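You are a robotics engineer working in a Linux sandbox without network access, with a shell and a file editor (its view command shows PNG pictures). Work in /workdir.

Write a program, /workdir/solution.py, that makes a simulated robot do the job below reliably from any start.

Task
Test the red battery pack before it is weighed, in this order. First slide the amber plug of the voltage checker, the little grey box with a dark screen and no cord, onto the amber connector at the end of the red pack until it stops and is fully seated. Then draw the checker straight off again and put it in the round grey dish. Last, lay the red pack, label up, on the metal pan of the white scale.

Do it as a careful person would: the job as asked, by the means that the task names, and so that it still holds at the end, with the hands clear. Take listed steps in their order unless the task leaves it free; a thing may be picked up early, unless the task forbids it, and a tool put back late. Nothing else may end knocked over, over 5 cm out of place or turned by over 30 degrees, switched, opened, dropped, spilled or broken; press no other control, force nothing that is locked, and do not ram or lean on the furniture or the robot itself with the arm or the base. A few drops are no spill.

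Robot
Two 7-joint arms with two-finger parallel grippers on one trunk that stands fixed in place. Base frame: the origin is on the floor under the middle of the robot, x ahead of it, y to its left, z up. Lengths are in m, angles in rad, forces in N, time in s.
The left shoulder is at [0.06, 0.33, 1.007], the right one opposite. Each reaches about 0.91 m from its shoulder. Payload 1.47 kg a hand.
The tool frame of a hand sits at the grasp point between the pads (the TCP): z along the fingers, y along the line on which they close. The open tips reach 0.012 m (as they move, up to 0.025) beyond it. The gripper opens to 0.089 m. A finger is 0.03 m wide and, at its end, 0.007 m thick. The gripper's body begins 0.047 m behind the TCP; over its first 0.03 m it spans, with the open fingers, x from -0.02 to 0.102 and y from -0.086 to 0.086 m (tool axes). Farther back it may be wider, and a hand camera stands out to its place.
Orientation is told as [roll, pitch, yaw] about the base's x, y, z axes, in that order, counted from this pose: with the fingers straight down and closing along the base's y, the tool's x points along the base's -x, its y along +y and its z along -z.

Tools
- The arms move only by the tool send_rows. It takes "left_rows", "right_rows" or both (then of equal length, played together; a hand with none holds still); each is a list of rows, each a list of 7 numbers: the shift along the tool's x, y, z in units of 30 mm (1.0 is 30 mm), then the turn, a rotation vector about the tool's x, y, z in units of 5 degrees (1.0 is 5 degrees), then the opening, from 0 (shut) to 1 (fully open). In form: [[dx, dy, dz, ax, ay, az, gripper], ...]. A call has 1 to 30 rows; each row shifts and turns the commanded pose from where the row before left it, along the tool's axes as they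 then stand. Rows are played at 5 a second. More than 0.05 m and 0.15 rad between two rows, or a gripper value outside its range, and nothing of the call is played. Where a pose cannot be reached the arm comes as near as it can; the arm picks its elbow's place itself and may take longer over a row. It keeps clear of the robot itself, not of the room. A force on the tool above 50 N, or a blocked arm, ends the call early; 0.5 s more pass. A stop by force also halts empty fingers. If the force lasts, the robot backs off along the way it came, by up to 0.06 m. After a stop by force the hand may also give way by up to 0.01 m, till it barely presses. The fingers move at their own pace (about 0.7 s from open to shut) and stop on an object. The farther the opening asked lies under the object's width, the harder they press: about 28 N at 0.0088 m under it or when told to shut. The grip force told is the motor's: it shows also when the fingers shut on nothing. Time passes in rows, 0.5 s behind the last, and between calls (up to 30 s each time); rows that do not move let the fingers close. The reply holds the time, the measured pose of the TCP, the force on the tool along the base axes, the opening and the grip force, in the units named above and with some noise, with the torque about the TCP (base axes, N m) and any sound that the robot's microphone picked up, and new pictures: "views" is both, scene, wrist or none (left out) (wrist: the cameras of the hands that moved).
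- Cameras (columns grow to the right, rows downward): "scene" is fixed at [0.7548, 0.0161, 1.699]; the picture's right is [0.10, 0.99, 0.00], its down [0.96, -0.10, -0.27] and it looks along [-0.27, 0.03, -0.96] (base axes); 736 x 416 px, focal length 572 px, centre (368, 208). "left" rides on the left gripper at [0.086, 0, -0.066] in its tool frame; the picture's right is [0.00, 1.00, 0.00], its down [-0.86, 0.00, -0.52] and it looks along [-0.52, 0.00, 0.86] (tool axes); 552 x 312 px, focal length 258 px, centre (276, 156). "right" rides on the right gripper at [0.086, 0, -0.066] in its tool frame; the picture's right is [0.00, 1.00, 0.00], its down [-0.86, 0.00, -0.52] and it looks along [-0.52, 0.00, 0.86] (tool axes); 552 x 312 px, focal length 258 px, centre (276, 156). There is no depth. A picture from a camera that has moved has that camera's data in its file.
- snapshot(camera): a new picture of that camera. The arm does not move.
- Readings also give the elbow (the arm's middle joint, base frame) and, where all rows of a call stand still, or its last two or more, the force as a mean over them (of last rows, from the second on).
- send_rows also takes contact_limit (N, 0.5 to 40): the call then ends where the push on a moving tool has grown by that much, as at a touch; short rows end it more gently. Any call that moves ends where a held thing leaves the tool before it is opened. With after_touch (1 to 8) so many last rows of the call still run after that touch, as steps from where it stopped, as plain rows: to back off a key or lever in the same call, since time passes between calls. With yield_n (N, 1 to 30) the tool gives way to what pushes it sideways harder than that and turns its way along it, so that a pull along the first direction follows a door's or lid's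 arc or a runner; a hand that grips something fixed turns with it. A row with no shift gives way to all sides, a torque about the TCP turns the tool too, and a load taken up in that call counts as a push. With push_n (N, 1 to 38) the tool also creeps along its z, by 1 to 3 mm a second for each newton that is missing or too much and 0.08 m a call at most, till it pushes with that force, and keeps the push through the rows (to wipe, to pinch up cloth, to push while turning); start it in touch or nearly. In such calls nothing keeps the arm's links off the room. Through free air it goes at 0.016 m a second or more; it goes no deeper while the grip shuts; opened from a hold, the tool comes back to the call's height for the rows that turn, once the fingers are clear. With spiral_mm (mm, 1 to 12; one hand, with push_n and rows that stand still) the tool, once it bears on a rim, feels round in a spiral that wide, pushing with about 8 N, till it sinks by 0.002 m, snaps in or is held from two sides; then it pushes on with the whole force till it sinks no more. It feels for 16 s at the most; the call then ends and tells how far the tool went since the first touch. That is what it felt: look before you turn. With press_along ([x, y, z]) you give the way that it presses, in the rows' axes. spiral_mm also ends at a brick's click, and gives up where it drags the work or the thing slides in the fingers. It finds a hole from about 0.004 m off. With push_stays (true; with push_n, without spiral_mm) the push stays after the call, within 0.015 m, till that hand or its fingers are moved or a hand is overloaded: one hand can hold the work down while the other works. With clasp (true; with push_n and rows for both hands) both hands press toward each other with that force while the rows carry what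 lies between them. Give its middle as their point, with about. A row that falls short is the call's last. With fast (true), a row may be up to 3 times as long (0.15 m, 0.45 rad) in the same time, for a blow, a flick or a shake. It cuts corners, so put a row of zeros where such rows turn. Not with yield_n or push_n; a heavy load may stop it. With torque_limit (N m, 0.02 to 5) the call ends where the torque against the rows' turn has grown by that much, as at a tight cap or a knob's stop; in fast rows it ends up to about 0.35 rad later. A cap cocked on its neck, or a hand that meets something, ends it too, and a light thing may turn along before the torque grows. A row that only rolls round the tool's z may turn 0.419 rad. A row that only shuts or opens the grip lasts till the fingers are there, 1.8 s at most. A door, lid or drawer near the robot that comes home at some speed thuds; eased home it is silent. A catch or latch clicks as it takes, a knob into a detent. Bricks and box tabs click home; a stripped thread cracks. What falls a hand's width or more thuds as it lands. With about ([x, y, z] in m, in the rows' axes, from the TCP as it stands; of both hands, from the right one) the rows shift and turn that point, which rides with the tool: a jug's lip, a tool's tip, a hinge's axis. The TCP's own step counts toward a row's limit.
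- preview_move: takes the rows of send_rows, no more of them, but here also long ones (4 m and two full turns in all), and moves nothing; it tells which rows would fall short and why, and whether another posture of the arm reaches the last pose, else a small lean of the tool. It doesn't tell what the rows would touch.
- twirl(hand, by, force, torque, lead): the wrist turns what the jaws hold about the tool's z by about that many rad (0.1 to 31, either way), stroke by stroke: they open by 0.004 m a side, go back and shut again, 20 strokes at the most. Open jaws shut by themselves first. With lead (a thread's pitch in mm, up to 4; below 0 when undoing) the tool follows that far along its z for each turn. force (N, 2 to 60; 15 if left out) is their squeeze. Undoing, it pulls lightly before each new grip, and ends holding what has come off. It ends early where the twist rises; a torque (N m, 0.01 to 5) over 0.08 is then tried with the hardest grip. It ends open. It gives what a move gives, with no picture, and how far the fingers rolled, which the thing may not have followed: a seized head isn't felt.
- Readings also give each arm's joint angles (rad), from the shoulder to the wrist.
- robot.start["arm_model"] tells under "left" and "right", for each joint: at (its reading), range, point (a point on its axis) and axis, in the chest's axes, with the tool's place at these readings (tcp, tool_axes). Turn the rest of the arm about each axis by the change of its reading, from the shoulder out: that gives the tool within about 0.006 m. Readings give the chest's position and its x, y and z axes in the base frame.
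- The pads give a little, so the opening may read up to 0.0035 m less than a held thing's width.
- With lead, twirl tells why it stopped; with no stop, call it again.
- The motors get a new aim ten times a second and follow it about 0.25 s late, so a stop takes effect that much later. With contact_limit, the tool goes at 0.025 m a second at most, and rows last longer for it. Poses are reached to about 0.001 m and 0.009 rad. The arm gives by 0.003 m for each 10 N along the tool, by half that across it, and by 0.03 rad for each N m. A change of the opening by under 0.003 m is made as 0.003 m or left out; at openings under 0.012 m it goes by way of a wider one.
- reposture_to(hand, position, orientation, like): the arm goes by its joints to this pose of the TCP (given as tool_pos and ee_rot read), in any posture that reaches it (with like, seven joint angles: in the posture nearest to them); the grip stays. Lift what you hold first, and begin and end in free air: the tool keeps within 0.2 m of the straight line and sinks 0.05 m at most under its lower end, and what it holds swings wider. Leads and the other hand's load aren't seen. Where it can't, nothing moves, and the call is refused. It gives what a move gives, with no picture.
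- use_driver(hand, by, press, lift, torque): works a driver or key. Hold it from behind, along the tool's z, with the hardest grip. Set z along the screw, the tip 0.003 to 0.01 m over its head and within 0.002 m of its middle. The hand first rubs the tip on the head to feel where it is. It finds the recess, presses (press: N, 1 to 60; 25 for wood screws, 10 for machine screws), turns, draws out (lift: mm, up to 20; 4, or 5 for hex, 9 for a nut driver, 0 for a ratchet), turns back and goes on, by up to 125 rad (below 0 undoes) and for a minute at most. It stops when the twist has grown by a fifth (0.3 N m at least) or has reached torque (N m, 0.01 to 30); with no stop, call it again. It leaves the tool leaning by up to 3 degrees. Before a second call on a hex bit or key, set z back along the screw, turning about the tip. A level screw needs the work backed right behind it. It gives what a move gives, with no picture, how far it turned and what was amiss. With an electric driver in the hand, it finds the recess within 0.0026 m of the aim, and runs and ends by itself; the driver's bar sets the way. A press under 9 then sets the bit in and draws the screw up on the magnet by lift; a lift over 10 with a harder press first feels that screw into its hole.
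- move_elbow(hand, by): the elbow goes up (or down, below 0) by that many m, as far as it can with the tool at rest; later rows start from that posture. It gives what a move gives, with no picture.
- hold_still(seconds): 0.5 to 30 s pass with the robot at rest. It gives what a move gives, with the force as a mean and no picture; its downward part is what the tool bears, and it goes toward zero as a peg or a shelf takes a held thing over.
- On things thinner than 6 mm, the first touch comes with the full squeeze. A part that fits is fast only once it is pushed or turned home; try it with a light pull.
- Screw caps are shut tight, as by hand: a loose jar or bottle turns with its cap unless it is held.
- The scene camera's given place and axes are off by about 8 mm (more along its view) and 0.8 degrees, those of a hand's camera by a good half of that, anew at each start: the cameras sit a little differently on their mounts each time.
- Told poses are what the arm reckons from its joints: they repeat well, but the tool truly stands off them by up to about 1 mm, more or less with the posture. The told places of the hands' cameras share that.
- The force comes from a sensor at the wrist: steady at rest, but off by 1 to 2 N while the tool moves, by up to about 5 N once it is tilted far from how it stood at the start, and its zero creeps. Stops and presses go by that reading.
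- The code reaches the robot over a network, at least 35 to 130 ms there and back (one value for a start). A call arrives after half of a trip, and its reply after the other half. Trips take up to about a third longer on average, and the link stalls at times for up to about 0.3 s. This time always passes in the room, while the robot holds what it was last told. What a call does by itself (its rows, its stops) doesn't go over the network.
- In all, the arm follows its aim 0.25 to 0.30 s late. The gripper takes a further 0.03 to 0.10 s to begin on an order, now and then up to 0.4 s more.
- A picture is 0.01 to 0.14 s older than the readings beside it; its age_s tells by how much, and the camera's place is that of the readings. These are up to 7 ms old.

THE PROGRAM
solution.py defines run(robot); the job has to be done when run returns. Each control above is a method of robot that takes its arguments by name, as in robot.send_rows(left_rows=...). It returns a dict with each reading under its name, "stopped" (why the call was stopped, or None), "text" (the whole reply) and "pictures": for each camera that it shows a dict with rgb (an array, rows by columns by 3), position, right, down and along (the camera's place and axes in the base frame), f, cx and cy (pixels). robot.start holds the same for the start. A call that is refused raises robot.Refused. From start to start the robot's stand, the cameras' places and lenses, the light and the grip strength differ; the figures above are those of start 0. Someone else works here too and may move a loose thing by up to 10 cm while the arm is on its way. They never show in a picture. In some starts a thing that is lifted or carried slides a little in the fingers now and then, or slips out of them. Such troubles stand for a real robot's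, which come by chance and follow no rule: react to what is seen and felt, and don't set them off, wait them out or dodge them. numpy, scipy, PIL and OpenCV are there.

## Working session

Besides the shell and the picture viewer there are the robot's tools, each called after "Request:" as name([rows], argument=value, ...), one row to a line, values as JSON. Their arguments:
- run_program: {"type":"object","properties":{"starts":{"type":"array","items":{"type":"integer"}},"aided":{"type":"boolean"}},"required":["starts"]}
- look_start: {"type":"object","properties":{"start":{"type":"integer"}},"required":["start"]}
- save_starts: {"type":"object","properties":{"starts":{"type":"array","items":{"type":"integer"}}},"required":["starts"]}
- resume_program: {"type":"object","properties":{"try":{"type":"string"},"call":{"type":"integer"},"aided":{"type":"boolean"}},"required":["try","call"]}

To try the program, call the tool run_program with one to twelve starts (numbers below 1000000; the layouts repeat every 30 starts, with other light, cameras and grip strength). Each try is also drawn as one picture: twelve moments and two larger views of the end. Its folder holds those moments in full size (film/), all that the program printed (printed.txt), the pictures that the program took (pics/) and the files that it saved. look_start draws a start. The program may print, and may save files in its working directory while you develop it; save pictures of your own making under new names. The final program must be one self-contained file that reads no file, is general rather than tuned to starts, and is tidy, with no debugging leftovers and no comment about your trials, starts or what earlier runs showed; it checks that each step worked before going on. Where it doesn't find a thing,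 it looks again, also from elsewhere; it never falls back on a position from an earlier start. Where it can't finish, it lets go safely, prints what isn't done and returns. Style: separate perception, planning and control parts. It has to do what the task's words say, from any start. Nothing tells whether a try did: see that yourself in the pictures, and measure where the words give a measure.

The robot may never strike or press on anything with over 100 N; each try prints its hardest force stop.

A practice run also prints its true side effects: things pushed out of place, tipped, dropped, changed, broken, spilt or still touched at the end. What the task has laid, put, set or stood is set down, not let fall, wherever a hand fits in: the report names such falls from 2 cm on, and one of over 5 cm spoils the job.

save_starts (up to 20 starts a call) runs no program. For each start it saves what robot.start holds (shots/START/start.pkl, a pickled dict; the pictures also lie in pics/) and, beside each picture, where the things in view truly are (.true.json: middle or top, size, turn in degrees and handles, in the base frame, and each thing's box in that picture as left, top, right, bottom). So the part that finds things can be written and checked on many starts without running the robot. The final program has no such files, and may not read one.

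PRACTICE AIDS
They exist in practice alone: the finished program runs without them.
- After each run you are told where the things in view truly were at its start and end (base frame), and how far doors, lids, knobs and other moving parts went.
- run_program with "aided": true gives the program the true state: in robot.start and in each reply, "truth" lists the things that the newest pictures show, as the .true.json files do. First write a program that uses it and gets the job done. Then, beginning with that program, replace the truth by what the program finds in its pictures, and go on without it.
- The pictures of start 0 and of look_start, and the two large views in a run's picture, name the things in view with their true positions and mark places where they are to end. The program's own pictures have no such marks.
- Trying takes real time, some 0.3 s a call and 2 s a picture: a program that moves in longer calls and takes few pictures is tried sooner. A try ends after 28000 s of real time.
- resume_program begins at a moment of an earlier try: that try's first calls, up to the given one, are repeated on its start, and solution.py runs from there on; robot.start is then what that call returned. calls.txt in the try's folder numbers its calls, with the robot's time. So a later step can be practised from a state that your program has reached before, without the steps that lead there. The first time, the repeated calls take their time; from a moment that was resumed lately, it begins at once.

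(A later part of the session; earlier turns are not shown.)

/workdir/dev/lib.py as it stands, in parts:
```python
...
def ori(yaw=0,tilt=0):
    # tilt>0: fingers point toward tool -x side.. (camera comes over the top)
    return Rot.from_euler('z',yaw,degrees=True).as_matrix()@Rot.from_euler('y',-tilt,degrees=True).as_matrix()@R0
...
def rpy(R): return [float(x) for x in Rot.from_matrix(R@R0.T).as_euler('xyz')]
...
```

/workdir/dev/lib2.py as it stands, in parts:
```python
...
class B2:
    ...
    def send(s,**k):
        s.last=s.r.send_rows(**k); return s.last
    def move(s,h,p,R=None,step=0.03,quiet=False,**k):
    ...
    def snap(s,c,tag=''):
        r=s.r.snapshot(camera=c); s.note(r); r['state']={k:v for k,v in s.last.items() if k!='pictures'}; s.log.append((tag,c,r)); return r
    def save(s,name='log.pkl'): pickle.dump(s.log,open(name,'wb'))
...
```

```bash
cd /workdir; cat dev/lib.py; echo ------; cat dev/lib2.py; echo ------; cat dev/vis.py; echo -----; cat dev/t4.py; echo -----; cat dev/fing.py
```

```text
import numpy as np, pickle, os
from scipy.spatial.transform import Rotation as Rot
R0=np.diag([-1.,1,-1])
def rot(rpy): return Rot.from_euler('xyz',rpy).as_matrix()@R0
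def ori(yaw=0,tilt=0):
    # tilt>0: fingers point toward tool -x side.. (camera comes over the top)
    return Rot.from_euler('z',yaw,degrees=True).as_matrix()@Rot.from_euler('y',-tilt,degrees=True).as_matrix()@R0
class Bot:
    def __init__(s,robot):
        s.r=robot; s.last=robot.start; s.g={h:min(1,robot.start[h+'_gripper_width']/0.089) for h in('left','right')}; s.log=[]
    def pose(s,h): return np.array(s.last[h+'_tool_pos']),rot(s.last[h+'_ee_rot'])
    def rows(s,h,p,R=None,step=0.04,astep=0.12,n=None):
        p0,R0_=s.pose(h)
        if R is None:R=R0_
        rv=Rot.from_matrix(R0_.T@R).as_rotvec(); d=np.array(p)-p0
        n=n or max(1,int(np.ceil(max(np.linalg.norm(d)/step,np.linalg.norm(rv)/astep))))
        out=[];Rc=R0_
        for i in range(n):
            out.append([*(Rc.T@d/n/0.03),*(np.degrees(rv/n)/5),s.g[h]]); Rc=Rc@Rot.from_rotvec(rv/n).as_matrix()
        return [[float(x) for x in r] for r in out]
    def send(s,**k):
        s.last=s.r.send_rows(**k); return s.last
    def move(s,h,p,R=None,step=0.04,**k):
        rows=s.rows(h,p,R,step)
        for i in range(0,len(rows),30):
            s.send(**{h+'_rows':rows[i:i+30]},**k)
        q,Q=s.pose(h)
        print(h,'->',np.round(p,4),'err mm',np.round((q-p)*1e3,1),'deg',0 if R is None else round(np.degrees(Rot.from_matrix(Q.T@R).magnitude()),2),s.last['stopped'],'t',s.last['t'],'J',s.last[h+'_joint angles'],'F',s.last[h+'_contact_force'])
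        return s.last
    def grip(s,h,g,n=1):
        s.g[h]=g; return s.send(**{h+'_rows':[[0,0,0,0,0,0,g]]*n})
    def snap(s,c,tag=''):
        r=s.r.snapshot(camera=c); s.log.append((tag,c,r)); return r
    def save(s,name): pickle.dump(s.log,open(name,'wb'))
from scipy.optimize import least_squares
class Kin:
    def __init__(s,start,h):
        m=start['arm_model'][h]; C=np.array(start['chest axes']).T; c=np.array(start['chest position'])
        s.q0=np.array(m['at']); s.lo,s.hi=np.array(m['range']).T
        s.pt=np.array(m['point'])@C.T+c; s.ax=np.array(m['axis'])@C.T; s.ax/=np.linalg.norm(s.ax,axis=1)[:,None]
        s.p=C@np.array(m['tcp'])+c; s.R=Rot.from_matrix(C@np.array(m['tool_axes']).T).as_matrix()
    def fk(s,q,full=False):
        R=np.eye(3);t=np.zeros(3);P=[];A=[]
        Rs=Rot.from_rotvec(s.ax*(q-s.q0)[:,None]).as_matrix()
        for i in range(7):
            P.append(R@s.pt[i]+t);A.append(R@s.ax[i])
            t=t+R@(s.pt[i]-Rs[i]@s.pt[i]);R=R@Rs[i]
        if full: return R@s.p+t,R@s.R,np.array(P),np.array(A)
        return R@s.p+t,R@s.R
    def ik(s,p,R,q,margin=0.05,it=60):
        q=np.array(q,float)
        for _ in range(it):
            a,B,P,A=s.fk(q,True)
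            e=np.r_[p-a,0.3*Rot.from_matrix(R@B.T).as_rotvec()]
            if np.linalg.norm(e)<1e-4:break
            J=np.vstack([np.cross(A,a-P).T,0.3*A.T])
            dq=J.T@np.linalg.solve(J@J.T+1e-4*np.eye(6),e)
            q=np.clip(q+dq/max(1,np.abs(dq).max()/0.3),s.lo+margin,s.hi-margin)
        return q,np.linalg.norm(e)
def rpy(R): return [float(x) for x in Rot.from_matrix(R@R0.T).as_euler('xyz')]
def repost(b,h,p,R,like):
    q,e=Kin(b.r.start,h).ik(np.array(p),R,like) if 'arm_model' in b.r.start else (like,0)
    b.last=b.r.reposture_to(hand=h,position=[float(x) for x in p],orientation=rpy(R),like=[float(x) for x in q])
    print('repost',h,np.round(q,2),round(e,4),b.last[h+'_joint angles'],b.last[h+'_tool_pos'],b.last['t'],b.last['stopped'])
def tail(r): return r['text'].split('chest axes')[-1].split('\n',1)[-1]
------
exec(open('/workdir/dev/lib.py').read())
np.set_printoptions(precision=4,suppress=True,linewidth=170)
def ext(w): return np.interp(w,[0,.015,.0268,.0359,.0447,.0528,.0707,.0889],[.0244,.0254,.0255,.0249,.0239,.0226,.0185,.0128])
class B2:
    def __init__(s,robot):
        s.r=robot; s.last=robot.start; s.log=[]; s.truth={}
        s.g={h:min(1,robot.start[h+'_gripper_width']/0.089) for h in('left','right')}
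        s.cmd={h:s.pose(h) for h in('left','right')}; s.note(robot.start)
    def note(s,r):
        for t in r.get('truth') or []:
            if 'centre' in t: s.truth[t['name']]=t
    def pose(s,h): return np.array(s.last[h+'_tool_pos']),rot(s.last[h+'_ee_rot'])
    def F(s,h): return np.array(s.last[h+'_contact_force'])
    def send(s,**k):
        s.last=s.r.send_rows(**k); return s.last
    def move(s,h,p,R=None,step=0.03,quiet=False,**k):
        p0,Ra=s.pose(h); R=Ra if R is None else R; p=np.array(p,float)
        rv=Rot.from_matrix(Ra.T@R).as_rotvec(); d=p-p0
        n=max(1,int(np.ceil(max(np.linalg.norm(d)/step,np.linalg.norm(rv)/0.13))))
        rows=[];Rc=Ra
        for i in range(n):
            rows.append([float(x) for x in[*(Rc.T@d/n/0.03),*(np.degrees(rv/n)/5),s.g[h]]]); Rc=Rc@Rot.from_rotvec(rv/n).as_matrix()
        s.cmd[h]=(p,R)
        for i in range(0,n,30):
            r=s.send(**{h+'_rows':rows[i:i+30]},**k)
            if r['stopped']:
                q,Q=s.pose(h)
                if 'as was asked' in r['stopped'] and np.linalg.norm(rv)<1e-6: s.cmd[h]=(p0+d*((q-p0)@d)/(d@d),R)
                else: s.cmd[h]=(q,Q)
                break
        q,Q=s.pose(h)
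        if not quiet: print(h[0],'->',p,'err',np.round((q-p)*1e3,1),round(np.degrees(Rot.from_matrix(Q.T@R).magnitude()),1),(r['stopped'] or '')[:60],'t',r['t'],'F',r[h+'_contact_force'],'w',r[h+'_gripper_width'],tail(r)[:300] if not r['stopped'] and 'chest' not in tail(r) and not tail(r).startswith(':') else '')
        if not r['stopped'] and np.degrees(Rot.from_matrix(Q.T@R).magnitude())>4: raise RuntimeError(r['text'])
        return r
    def by(s,h,d,**k): return s.move(h,s.pose(h)[0]+np.array(d),**k)
    def grip(s,h,w,n=1):
        s.g[h]=min(1,w/0.089); r=s.send(**{h+'_rows':[[0,0,0,0,0,0,s.g[h]]]*n}); print(h[0],'grip',w,r[h+'_gripper_width'],r[h+'_gripper_force'],r[h+'_contact_force'],r[h+'_ft_torque'],r[h+'_tool_pos']); return r
    def snap(s,c,tag=''):
        r=s.r.snapshot(camera=c); s.note(r); r['state']={k:v for k,v in s.last.items() if k!='pictures'}; s.log.append((tag,c,r)); return r
    def save(s,name='log.pkl'): pickle.dump(s.log,open(name,'wb'))
    def repost(s,h,p,R,like):
        repost(s,h,p,R,like); s.cmd[h]=(np.array(p,float),R)
    def obj(s,name):
        t=s.truth[name]; psi=t['yaw']+(-90 if False else 0)
        return np.array(t['centre']),t['yaw']
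def gp(xy,yaw,tilt,w,clear=0.002,up=0):
    R=ori(yaw,tilt); tip=np.array([xy[0],xy[1],0.75+clear+0.012*abs(np.sin(np.radians(tilt)))+up])
    return tip-ext(w)*R[:,2],R
P,C='red battery pack','voltage checker'
def rel(b,h,d,n=1,**k):
    R=b.pose(h)[1]; r=b.send(**{h+'_rows':[[*map(float,R.T@np.array(d)/0.03/n),0,0,0,b.g[h]]]*n},**k)
    L,Rr=b.pose('left')[0],b.pose('right')[0]
    print('L-R',np.round((L-Rr)*1e3,1),'Ly',L[1],'FL',b.F('left'),'FR',b.F('right'),(r['stopped'] or '')[:20],r.get('heard',''),r['t'])
    return r
------
import pickle,json,time,sys,glob
exec(open('/workdir/src/p1.py').read())
np.set_printoptions(precision=4,suppress=True,linewidth=170)
NAMES={'red battery pack':PACK,'voltage checker':CHECKER,'grey parts dish':DISH,'bench scale':SCALE}
def true_xy(t,shape,pose):
    off={PACK:0.0055,CHECKER:0.005,DISH:0,SCALE:-0.024}[shape]
    return pose.place([off,0,0])[:2]-np.array(t['centre'][:2])
def draw(view,shape,pose,sc=3,pad=12,im=None,size=None):
    i,p,a=shape.outline(pose.inverse().place(view.camera.p)); px=view.project(pose.place(p)); ok=view.sees(px)
    lo=np.clip(px.min(0)-pad,0,np.array(view.rgb.shape[1::-1])-20).astype(int);hi=np.maximum(np.minimum(px.max(0)+pad,view.rgb.shape[1::-1]).astype(int),lo+20)
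    if size: sc=min(size/(hi-lo))
    im=cv2.resize((255*(view.rgb[lo[1]:hi[1],lo[0]:hi[0],::-1]/255)**0.7).astype(np.uint8),None,fx=sc,fy=sc,interpolation=cv2.INTER_CUBIC)
    for q,o in zip(px,ok): cv2.circle(im,tuple(np.round(((q-lo+.5)*sc-.5)*8).astype(int).tolist()),9,(0,255,0) if o else(255,0,255),-1,cv2.LINE_AA,3)
    return im
def sheet(ims,cols,name='/workdir/v/a.png'):
    H=max(i.shape[0] for i in ims);W=max(i.shape[1] for i in ims)
    ims=[cv2.copyMakeBorder(i,0,H-i.shape[0],0,W-i.shape[1],0) for i in ims]
    while len(ims)%cols: ims.append(np.zeros_like(ims[0]))
    cv2.imwrite(name,np.vstack([np.hstack(ims[i:i+cols]) for i in range(0,len(ims),cols)]))
def label(im,t): cv2.putText(im,t,(3,12),0,0.42,(0,255,255),1); return im
-----
exec(open('/workdir/dev/vis.py').read())
cam=sys.argv[1];rows=[]
for s in range(int(sys.argv[2]),int(sys.argv[3])):
    v=View(pickle.load(open(f'shots/{s}/start.pkl','rb'))['pictures'][cam]);T={t['name']:t for t in json.load(open(f'shots/{s}/pics/000_{cam}.true.json'))['things']}
    o=f'{s:2d}';t0=time.time()
    for n,sh in NAMES.items():
        f=search(v,sh,Pose.level(0,0,.75,0),(0.48,0.9,-0.5,0.5),ANY_HEIGHT)
        if not f or n not in T: o+=' | none   '+' '*22;continue
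        e=np.linalg.norm(true_xy(T[n],sh,f[0].pose))
        oth=[g.score for g in f if np.linalg.norm(g.pose.p[:2]-f[0].pose.p[:2])>0.03];fl=[g.score for g in f if abs(wrap(g.pose.heading-f[0].pose.heading))>30 and np.linalg.norm(g.pose.p[:2]-f[0].pose.p[:2])<0.03]
        o+=f' | {e*1e3:3.0f} {f[0].pose.heading:4.0f} z{(f[0].pose.p[2]-.75)*1e3:3.0f} {f[0].score:.2f} {max(oth+[0]):.2f} {max(fl+[0]):.2f}'
    print(o,round(time.time()-t0,1))
-----
# finger outline: back-project hand-picked pixels with the nominal camera, then fit over many starts
exec(open('dev/lib.py').read())
import cv2
from scipy.ndimage import map_coordinates
np.set_printoptions(precision=2,suppress=True,linewidth=170)
AX=np.array([[0,1,0],[-0.856,0,-0.517],[-0.517,0,0.856]]);AX/=np.linalg.norm(AX,axis=1)[:,None]
CP=np.array([0.086,0,-0.066]);F=257.7;C=np.array([275.5,155.5])
def proj(X,d):
    A=AX@Rot.from_rotvec(d[3:]).as_matrix().T
    c=(X-CP-d[:3])@A.T; return c[...,:2]/c[...,2:]*F+C
W=0.0445
def segs(g):
    zt,xf,xn,zt2,y4,y5=g; out=[]
    for s in(-1,1):
        out+=[([-.011,s*W,zt],[.011,s*W,zt],[0,0,1]),([-xf,s*W,-.008],[-xf,s*W,.008],[-1,0,0]),([xn,s*(W+.003),zt2],[xn,s*(W+.0058),zt2],[0,0,1]),
              ([xn,s*(W+y4),-.001],[xn,s*(W+y4),.010],[0,s,0]),([xn,s*(W+y5),-.019],[xn,s*(W+y5),-.006],[0,s,0])]
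    return np.array(out,float)
def pts(g,d,n=8):
    S=segs(g);t=np.linspace(0,1,n)[None,:,None];X=S[:,None,0]*(1-t)+S[:,None,1]*t
    uv=proj(X,d);T=uv[:,-1]-uv[:,0];N=np.stack([T[:,1],-T[:,0]],1);N/=np.linalg.norm(N,axis=1)[:,None]
    o=proj(X[:,0]+1e-3*S[:,2],d)-uv[:,0];N*=np.sign((N*o).sum(1))[:,None]
    return uv.reshape(-1,2),np.repeat(N,n,0)
def search(L,uv,N,k):
    s=np.arange(-k-1,k+1.01,.25);P=uv[:,None]+s[None,:,None]*N[:,None]
    v=map_coordinates(L,[P[...,1],P[...,0]],order=1,mode='nearest');c=v[:,8:]-v[:,:-8];s=s[4:-4]
    i=(c*np.exp(-.5*(s/k)**2)).argmax(1);return uv+s[i][:,None]*N,np.clip(c[np.arange(len(i)),i]/.4,0,1)*(uv[:,1]<309)
def fit(L,g):
    best=None
    uv,N=pts(g,np.zeros(6))
    for a in np.arange(-7,7.1,1):
      for b in np.arange(-7,7.1,1):
        for c in(-5,-2.5,0,2.5,5):
            d=np.r_[a*1e-3*AX[0]+b*1e-3*AX[1]+c*1e-3*AX[2],0,0,0];uv,_=pts(g,d,3);n=N[::8].repeat(3,0)
            o=uv+2*n;i=uv-2*n
            sc=np.clip(map_coordinates(L,o.T[::-1],order=1,mode='nearest')-map_coordinates(L,i.T[::-1],order=1,mode='nearest'),0,.6).mean()
            if best is None or sc>best[0]:best=(sc,d)
    d=best[1]
    for k in(5,3,2,2):
        uv,N=pts(g,d);T,w=search(L,uv,N,k)
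        f=lambda x:np.r_[((pts(g,x)[0]-T)*N).sum(1)*w/.4,x[:3]/.003,x[3:]/.005]
        d=least_squares(f,d,loss='cauchy',x_scale=1e-3).x
    return d,T,N,w
def lum(im): return cv2.GaussianBlur(np.log(im.astype(np.float32).mean(2)+12),(0,0),.7)
if __name__=='__main__':
    ims=[lum(pickle.load(open(f'shots/{s}/start.pkl','rb'))['pictures'][h]['rgb']) for s in range(40) for h in('left','right')]
    g=np.array([.0112,.015,.015,.012,.007,.0085])
    for it in range(3):
        R=[fit(L,g) for L in ims]
        e=np.array([np.median(np.abs(((pts(g,d)[0]-T)*N).sum(1))) for d,T,N,w in R]); ok=[r for r,x in zip(R,e) if x<np.percentile(e,75)]
        D=np.array([r[0] for r in ok]); m=D.mean(0)
        g=least_squares(lambda x:np.concatenate([((pts(x,d-m)[0]-T)*N).sum(1)*w/.4 for d,T,N,w in ok]),g,loss='cauchy',x_scale=1e-3).x
        print(g*1e3,'mean',m*1e3,'sd',D.std(0)*1e3,'res',np.percentile(e,[10,50,75,90]))
    print(D[:10]*1e3)
```

```bash
cd /workdir; cat > dev/t5.py <<'E'
exec(open('/workdir/dev/vis.py').read())
for r in ['004_start0','005_start3','006_start3','007_start3','008_start3','009_start3','010_start3']:
    L=pickle.load(open(f'runs/{r}/log.pkl','rb'))
    print(r,[(i,t,c[0],x['state'].get(c+'_gripper_width')) for i,(t,c,x) in enumerate(L)])
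print(L[0][2].keys(), L[0][2]['pictures'][L[0][1]].keys()); print(L[0][2]['truth']); print(L[0][2]['state'].keys())
E
python dev/t5.py; cat solution.py; cat dev/mont.py
```

```text
exec(open('/workdir/dev/lib2.py').read())
def run(robot):
    b=B2(robot); b.g={'left':0,'right':0}
    pl,R=b.pose('left')
    rel(b,'left',[0,0.015,0],n=5)
    pr=b.pose('right')[0]; print('pr',pr)
    for dx,dz in[(0,0),(1,0),(2,0),(3,0),(4,0),(-1,0),(-2,0),(-3,0),(-4,0),(0,1),(0,2),(0,3),(0,-1),(0,-2),(0,-3)]:
        pr=b.pose('right')[0]
        tgt=pr+np.array([-0.0002+dx*1e-3,0.108,0.0036+dz*1e-3])
        for _ in range(3):
            b.move('left',tgt,R,quiet=True)
            if np.abs(b.pose('left')[0]-tgt).max()<0.00025:break
        print('== offset',dx,dz,np.round((b.pose('left')[0]-pr)*1e3,1))
        b.snap('left',f'{dx} {dz}');b.snap('right',f'{dx} {dz}')
        rel(b,'left',[0,-0.03,0],n=15,contact_limit=4)
        b.snap('left',f't {dx} {dz}')
        r=rel(b,'left',[0,-0.03,0],n=15,contact_limit=15)
        b.snap('left',f's {dx} {dz}')
        for i in range(3):
            r=rel(b,'left',[0,0.03,0],n=10)
            if (b.pose('left')[0]-b.pose('right')[0])[1]>0.104:break
    b.save()
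import sys,cv2,numpy as np
out=sys.argv[1]; sc=float(sys.argv[2]); cols=int(sys.argv[3]); fs=sys.argv[4:]
ims=[]
for f in fs:
    crop=None
    if '@' in f: f,c=f.split('@'); crop=list(map(int,c.split(',')))
    im=cv2.imread(f)
    if crop: im=im[crop[1]:crop[3],crop[0]:crop[2]]
    im=cv2.resize(im,None,fx=sc,fy=sc,interpolation=cv2.INTER_CUBIC if sc>1 else cv2.INTER_AREA)
    cv2.putText(im,f.split('/')[-1],(4,14),0,0.45,(0,255,255),1); ims.append(im)
H=max(i.shape[0] for i in ims);W=max(i.shape[1] for i in ims)
ims=[cv2.copyMakeBorder(i,0,H-i.shape[0],0,W-i.shape[1],0) for i in ims]
while len(ims)%cols: ims.append(np.zeros_like(ims[0]))
cv2.imwrite(out,np.vstack([np.hstack(ims[i:i+cols]) for i in range(0,len(ims),cols)]))Traceback (most recent call last):
  File "/workdir/dev/t5.py", line 4, in <module>
    print(r,[(i,t,c[0],x['state'].get(c+'_gripper_width')) for i,(t,c,x) in enumerate(L)])
                       ~^^^^^^^^^
KeyError: 'state'
```

```bash
cd /workdir; cat > dev/t5.py <<'E'
exec(open('/workdir/dev/vis.py').read())
for r in ['004_start0','005_start3','006_start3','007_start3','008_start3','009_start3','010_start3']:
    L=pickle.load(open(f'runs/{r}/log.pkl','rb'))
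    print(r,' '.join(f"{i}:{t}/{c[0]}/{x.get('state',{}).get(c+'_gripper_width')}" for i,(t,c,x) in enumerate(L[:24])))
print(L[0][2].keys(), L[0][2]['pictures'][L[0][1]].keys()); print(L[0][2]['truth']); print(L[0][2]['state'].keys())
E
python dev/t5.py
```

```text
004_start0 0:/r/0.0889 1:/l/0.0889 2:/s/None 3:/l/0.0889 4:/l/0.0889 5:checker/l/0.0889 6:checker/l/0.0889 7:checker/l/0.0889 8:/l/0.0889 9:/r/0.0889 10:/r/0.0889 11:/r/0.0889 12:/r/0.0889 13:finger/r/0.0889 14:finger/r/0.0707 15:finger/r/0.0528 16:finger/r/0.0447 17:finger/r/0.0359 18:finger/r/0.0268 19:finger/r/0.0
005_start3 0:red battery pack/r/0.0888 1:red battery pack/r/0.0888 2:/s/None 3:red battery pack/r/0.06 4:held/r/0.034 5:held/r/0.034 6:held/r/0.034 7:red battery pack/r/0.0888 8:red battery pack/r/0.0888 9:red battery pack/r/0.0888 10:red battery pack/r/0.0888 11:voltage checker/l/0.0888 12:voltage checker/l/0.0888 13:/s/None 14:voltage checker/l/0.06 15:held/l/0.032 16:held/l/0.032 17:held/l/0.032 18:voltage checker/l/0.0888 19:voltage checker/l/0.0888 20:voltage checker/l/0.0888 21:voltage checker/l/0.0888 22:voltage checker/l/0.0888 23:voltage checker/l/0.0888
006_start3 0:red battery pack/r/0.0888 1:red battery pack/r/0.0888 2:/s/None 3:red battery pack/r/0.06 4:held/r/0.034 5:held/r/0.034 6:held/r/0.034 7:red battery pack/r/0.0888 8:red battery pack/r/0.0888 9:red battery pack/r/0.0888 10:red battery pack/r/0.0888 11:voltage checker/l/0.0888 12:voltage checker/l/0.0888 13:/s/None 14:voltage checker/l/0.06 15:held/l/0.032 16:held/l/0.032 17:held/l/0.032 18:voltage checker/l/0.0888 19:voltage checker/l/0.0888 20:voltage checker/l/0.0888 21:voltage checker/l/0.0888 22:voltage checker/l/0.0888 23:voltage checker/l/0.0888
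007_start3 0:/s/None 1:/r/0.0888 2:red battery pack/r/0.0888 3:/s/None 4:red battery pack/r/0.06 5:held/r/0.034 6:red battery pack/r/0.0453 7:held/r/0.034 8:/s/None 9:/l/0.0888 10:voltage checker/l/0.0888 11:/s/None 12:voltage checker/l/0.06 13:held/l/0.032 14:voltage checker/l/0.0449 15:held/l/0.032 16:/r/0.034 17:/l/0.032 18:/s/None 19:/r/0.034 20:/l/0.032 21:/r/0.034 22:/l/0.032
008_start3 0:/r/0.034 1:/r/0.034 2:/l/0.032 3:/r/0.034 4:/l/0.032 5:/r/0.034 6:/l/0.032 7:/r/0.034 8:/l/0.032 9:/r/0.034 10:/l/0.032 11:/r/0.034 12:/l/0.032 13:/r/0.034 14:/l/0.032 15:/r/0.034 16:/l/0.032 17:/r/0.034 18:/l/0.032
009_start3 0:/r/0.034 1:/l/0.032 2:/r/0.034 3:/l/0.032 4:/r/0.034 5:/l/0.032
010_start3 0:0 0/l/0.032 1:0 0/r/0.034 2:t 0 0/l/0.032 3:s 0 0/l/0.032 4:1 0/l/0.032 5:1 0/r/0.034 6:t 1 0/l/0.032 7:s 1 0/l/0.032 8:2 0/l/0.032 9:2 0/r/0.034 10:t 2 0/l/0.032 11:s 2 0/l/0.032 12:3 0/l/0.032 13:3 0/r/0.034 14:t 3 0/l/0.032 15:s 3 0/l/0.032 16:4 0/l/0.032 17:4 0/r/0.034 18:t 4 0/l/0.032 19:s 4 0/l/0.032 20:-1 0/l/0.032 21:-1 0/r/0.034 22:t -1 0/l/0.032 23:s -1 0/l/0.032
dict_keys(['stopped', 'text', 'taken', 'truth', 'pictures', 'state']) dict_keys(['position', 'right', 'down', 'along', 'f', 'cx', 'cy', 'age_s', 'rgb'])
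[{'name': 'red battery pack', 'centre': [0.619, -0.012, 0.76], 'size': [0.034, 0.021, 0.083], 'yaw': 180.0, 'tilt': 90, 'foot_top_z': [0.75, 0.771]}, {'name': 'voltage checker', 'centre': [0.62, 0.073, 0.761], 'size': [0.032, 0.013, 0.058], 'yaw': -180.0, 'tilt': 90, 'foot_top_z': [0.754, 0.767]}, {'name': 'grey parts dish', 'centre': [0.59, 0.27, 0.76], 'size': [0.092, 0.088, 0.02], 'yaw': -90.0, 'tilt': 0, 'foot_top_z': [0.75, 0.77]}, {'name': 'scale pan', 'top': [0.664, -0.21, 0.78], 'size': [0.12, 0.12], 'yaw': -90.0}, {'name': 'bench scale', 'centre': [0.64, -0.21, 0.761], 'size': [0.13, 0.18, 0.022], 'yaw': -90.0, 'tilt': 0, 'foot_top_z': [0.75, 0.772]}, {'name': 'scale pan', 'centre': [0.664, -0.21, 0.778], 'moves': 'slides', 'axis': [0.0, 0.0, -1.0], 'now': 0.0001, 'shut_open': [-0.001, 0.004]}, {'name': 'spare radio receiver', 'centre': [0.92, -0.094, 0.763], 'size': [0.193, 0.107, 0.019], 'yaw': -63.0, 'tilt': 1, 'foot_top_z': [0.752, 0.775]}, {'name': 'five-wire signal lead', 'centre': [0.907, -0.156, 0.757], 'size': [0.091, 0.023, 0.005], 'yaw': -90.0, 'tilt': 0, 'foot_top_z': [0.755, 0.76]}, {'name': 'motor bell', 'centre': [0.936, -0.12, 0.925], 'moves': 'turns', 'axis': [0.0, 0.0, 1.0], 'pivot': [0.936, -0.12, 0.908], 'now': 0.0, 'shut_open': [0.0, 360.0]}, {'name': 'red propeller nut', 'centre': [0.936, -0.12, 0.947], 'size': [0.013, 0.011, 0.018], 'yaw': -90.0, 'tilt': 0, 'foot_top_z': [0.939, 0.956]}, {'name': 'four-wire signal lead', 'centre': [0.957, -0.219, 0.758], 'size': [0.063, 0.038, 0.006], 'yaw': -90.0, 'tilt': 1, 'foot_top_z': [0.755, 0.761]}, {'name': 'black battery lead', 'centre': [1.015, 0.067, 0.783], 'corners': [[1.05, 0.062, 0.816], [1.004, 0.102, 0.766], [0.995, 0.073, 0.765], [1.029, 0.052, 0.796]], 'top_z': 0.816}, {'name': 'red battery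 lead', 'centre': [1.017, 0.063, 0.785], 'corners': [[1.05, 0.056, 0.816], [1.01, 0.099, 0.766], [0.998, 0.073, 0.772], [1.024, 0.047, 0.794]], 'top_z': 0.816}, {'name': 'tied jumper wire bundle', 'centre': [0.997, -0.256, 0.758], 'size': [0.089, 0.055, 0.006], 'yaw': -90.0, 'tilt': 1, 'foot_top_z': [0.754, 0.762]}]
dict_keys(['stopped', 'text', 't', 'left_tool_pos', 'left_ee_rot', 'left_contact_force', 'left_ft_torque', 'left_gripper_width', 'left_gripper_force', 'left_joint angles', 'left_elbow', 'right_tool_pos', 'right_ee_rot', 'right_contact_force', 'right_ft_torque', 'right_gripper_width', 'right_gripper_force', 'right_joint angles', 'right_elbow', "left joints allow a turn about the tool's z of", 'chest position', 'chest axes', 'truth'])
```

```bash
cd /workdir; cat > solution.py <<'E'
exec(open('/workdir/dev/lib2.py').read())
def run(robot):
    b=B2(robot)
    like=[-0.1,-0.06,0.26,2.37,-0.21,0.32,0.34]
    park={'left':(0.50,0.36,0.97),'right':(0.50,-0.36,0.97)}
    for h in('right','left'):
        b.last=robot.reposture_to(hand=h,position=park[h],orientation=rpy(ori(180,-10)),like=[0,0.0,0,2.3,0,0.8,0.5])
        print(h,b.last[h+'_joint angles'],b.last[h+'_tool_pos'],b.last['t'],b.last['stopped'])
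        b.snap(h,'park')
    b.snap('scene','park')
    y0=b.truth[P]['centre'][1]
    for h,pts in(('right',[(0.60,y0-0.21),(0.66,y0)]),('left',[(0.58,y0+0.22)])):
        for x,y in pts:
            b.move(h,(x,y,0.89),ori(180,-31),quiet=True); b.send(**{h+'_rows':[[0]*6+[1]]}); b.snap(h,'look')
        b.move(h,(0.60,y-(0.08 if h=='left' else 0),0.89),ori(90,0),quiet=True); b.send(**{h+'_rows':[[0]*6+[1]]}); b.snap(h,'side')
        if y0==0 and h=='right':
            for rows in ([[0,0,1,0,0,0,1]],[[0,10,1,0,0,0,1]],[[0,-10,1,0,0,0,1]],[[0,0,0,0,0,30,1]],[[0,0,0,0,0,-30,1]],[[-12,4,0,0,0,0,1]]):
                r=robot.preview_move(right_rows=rows); print({k:v for k,v in r.items()})
        b.move(h,park[h],ori(180,-10),quiet=True)
        print(h,b.last[h+'_joint angles'],b.last['t'])
    b.save()
E
```

```text
(no output)
```

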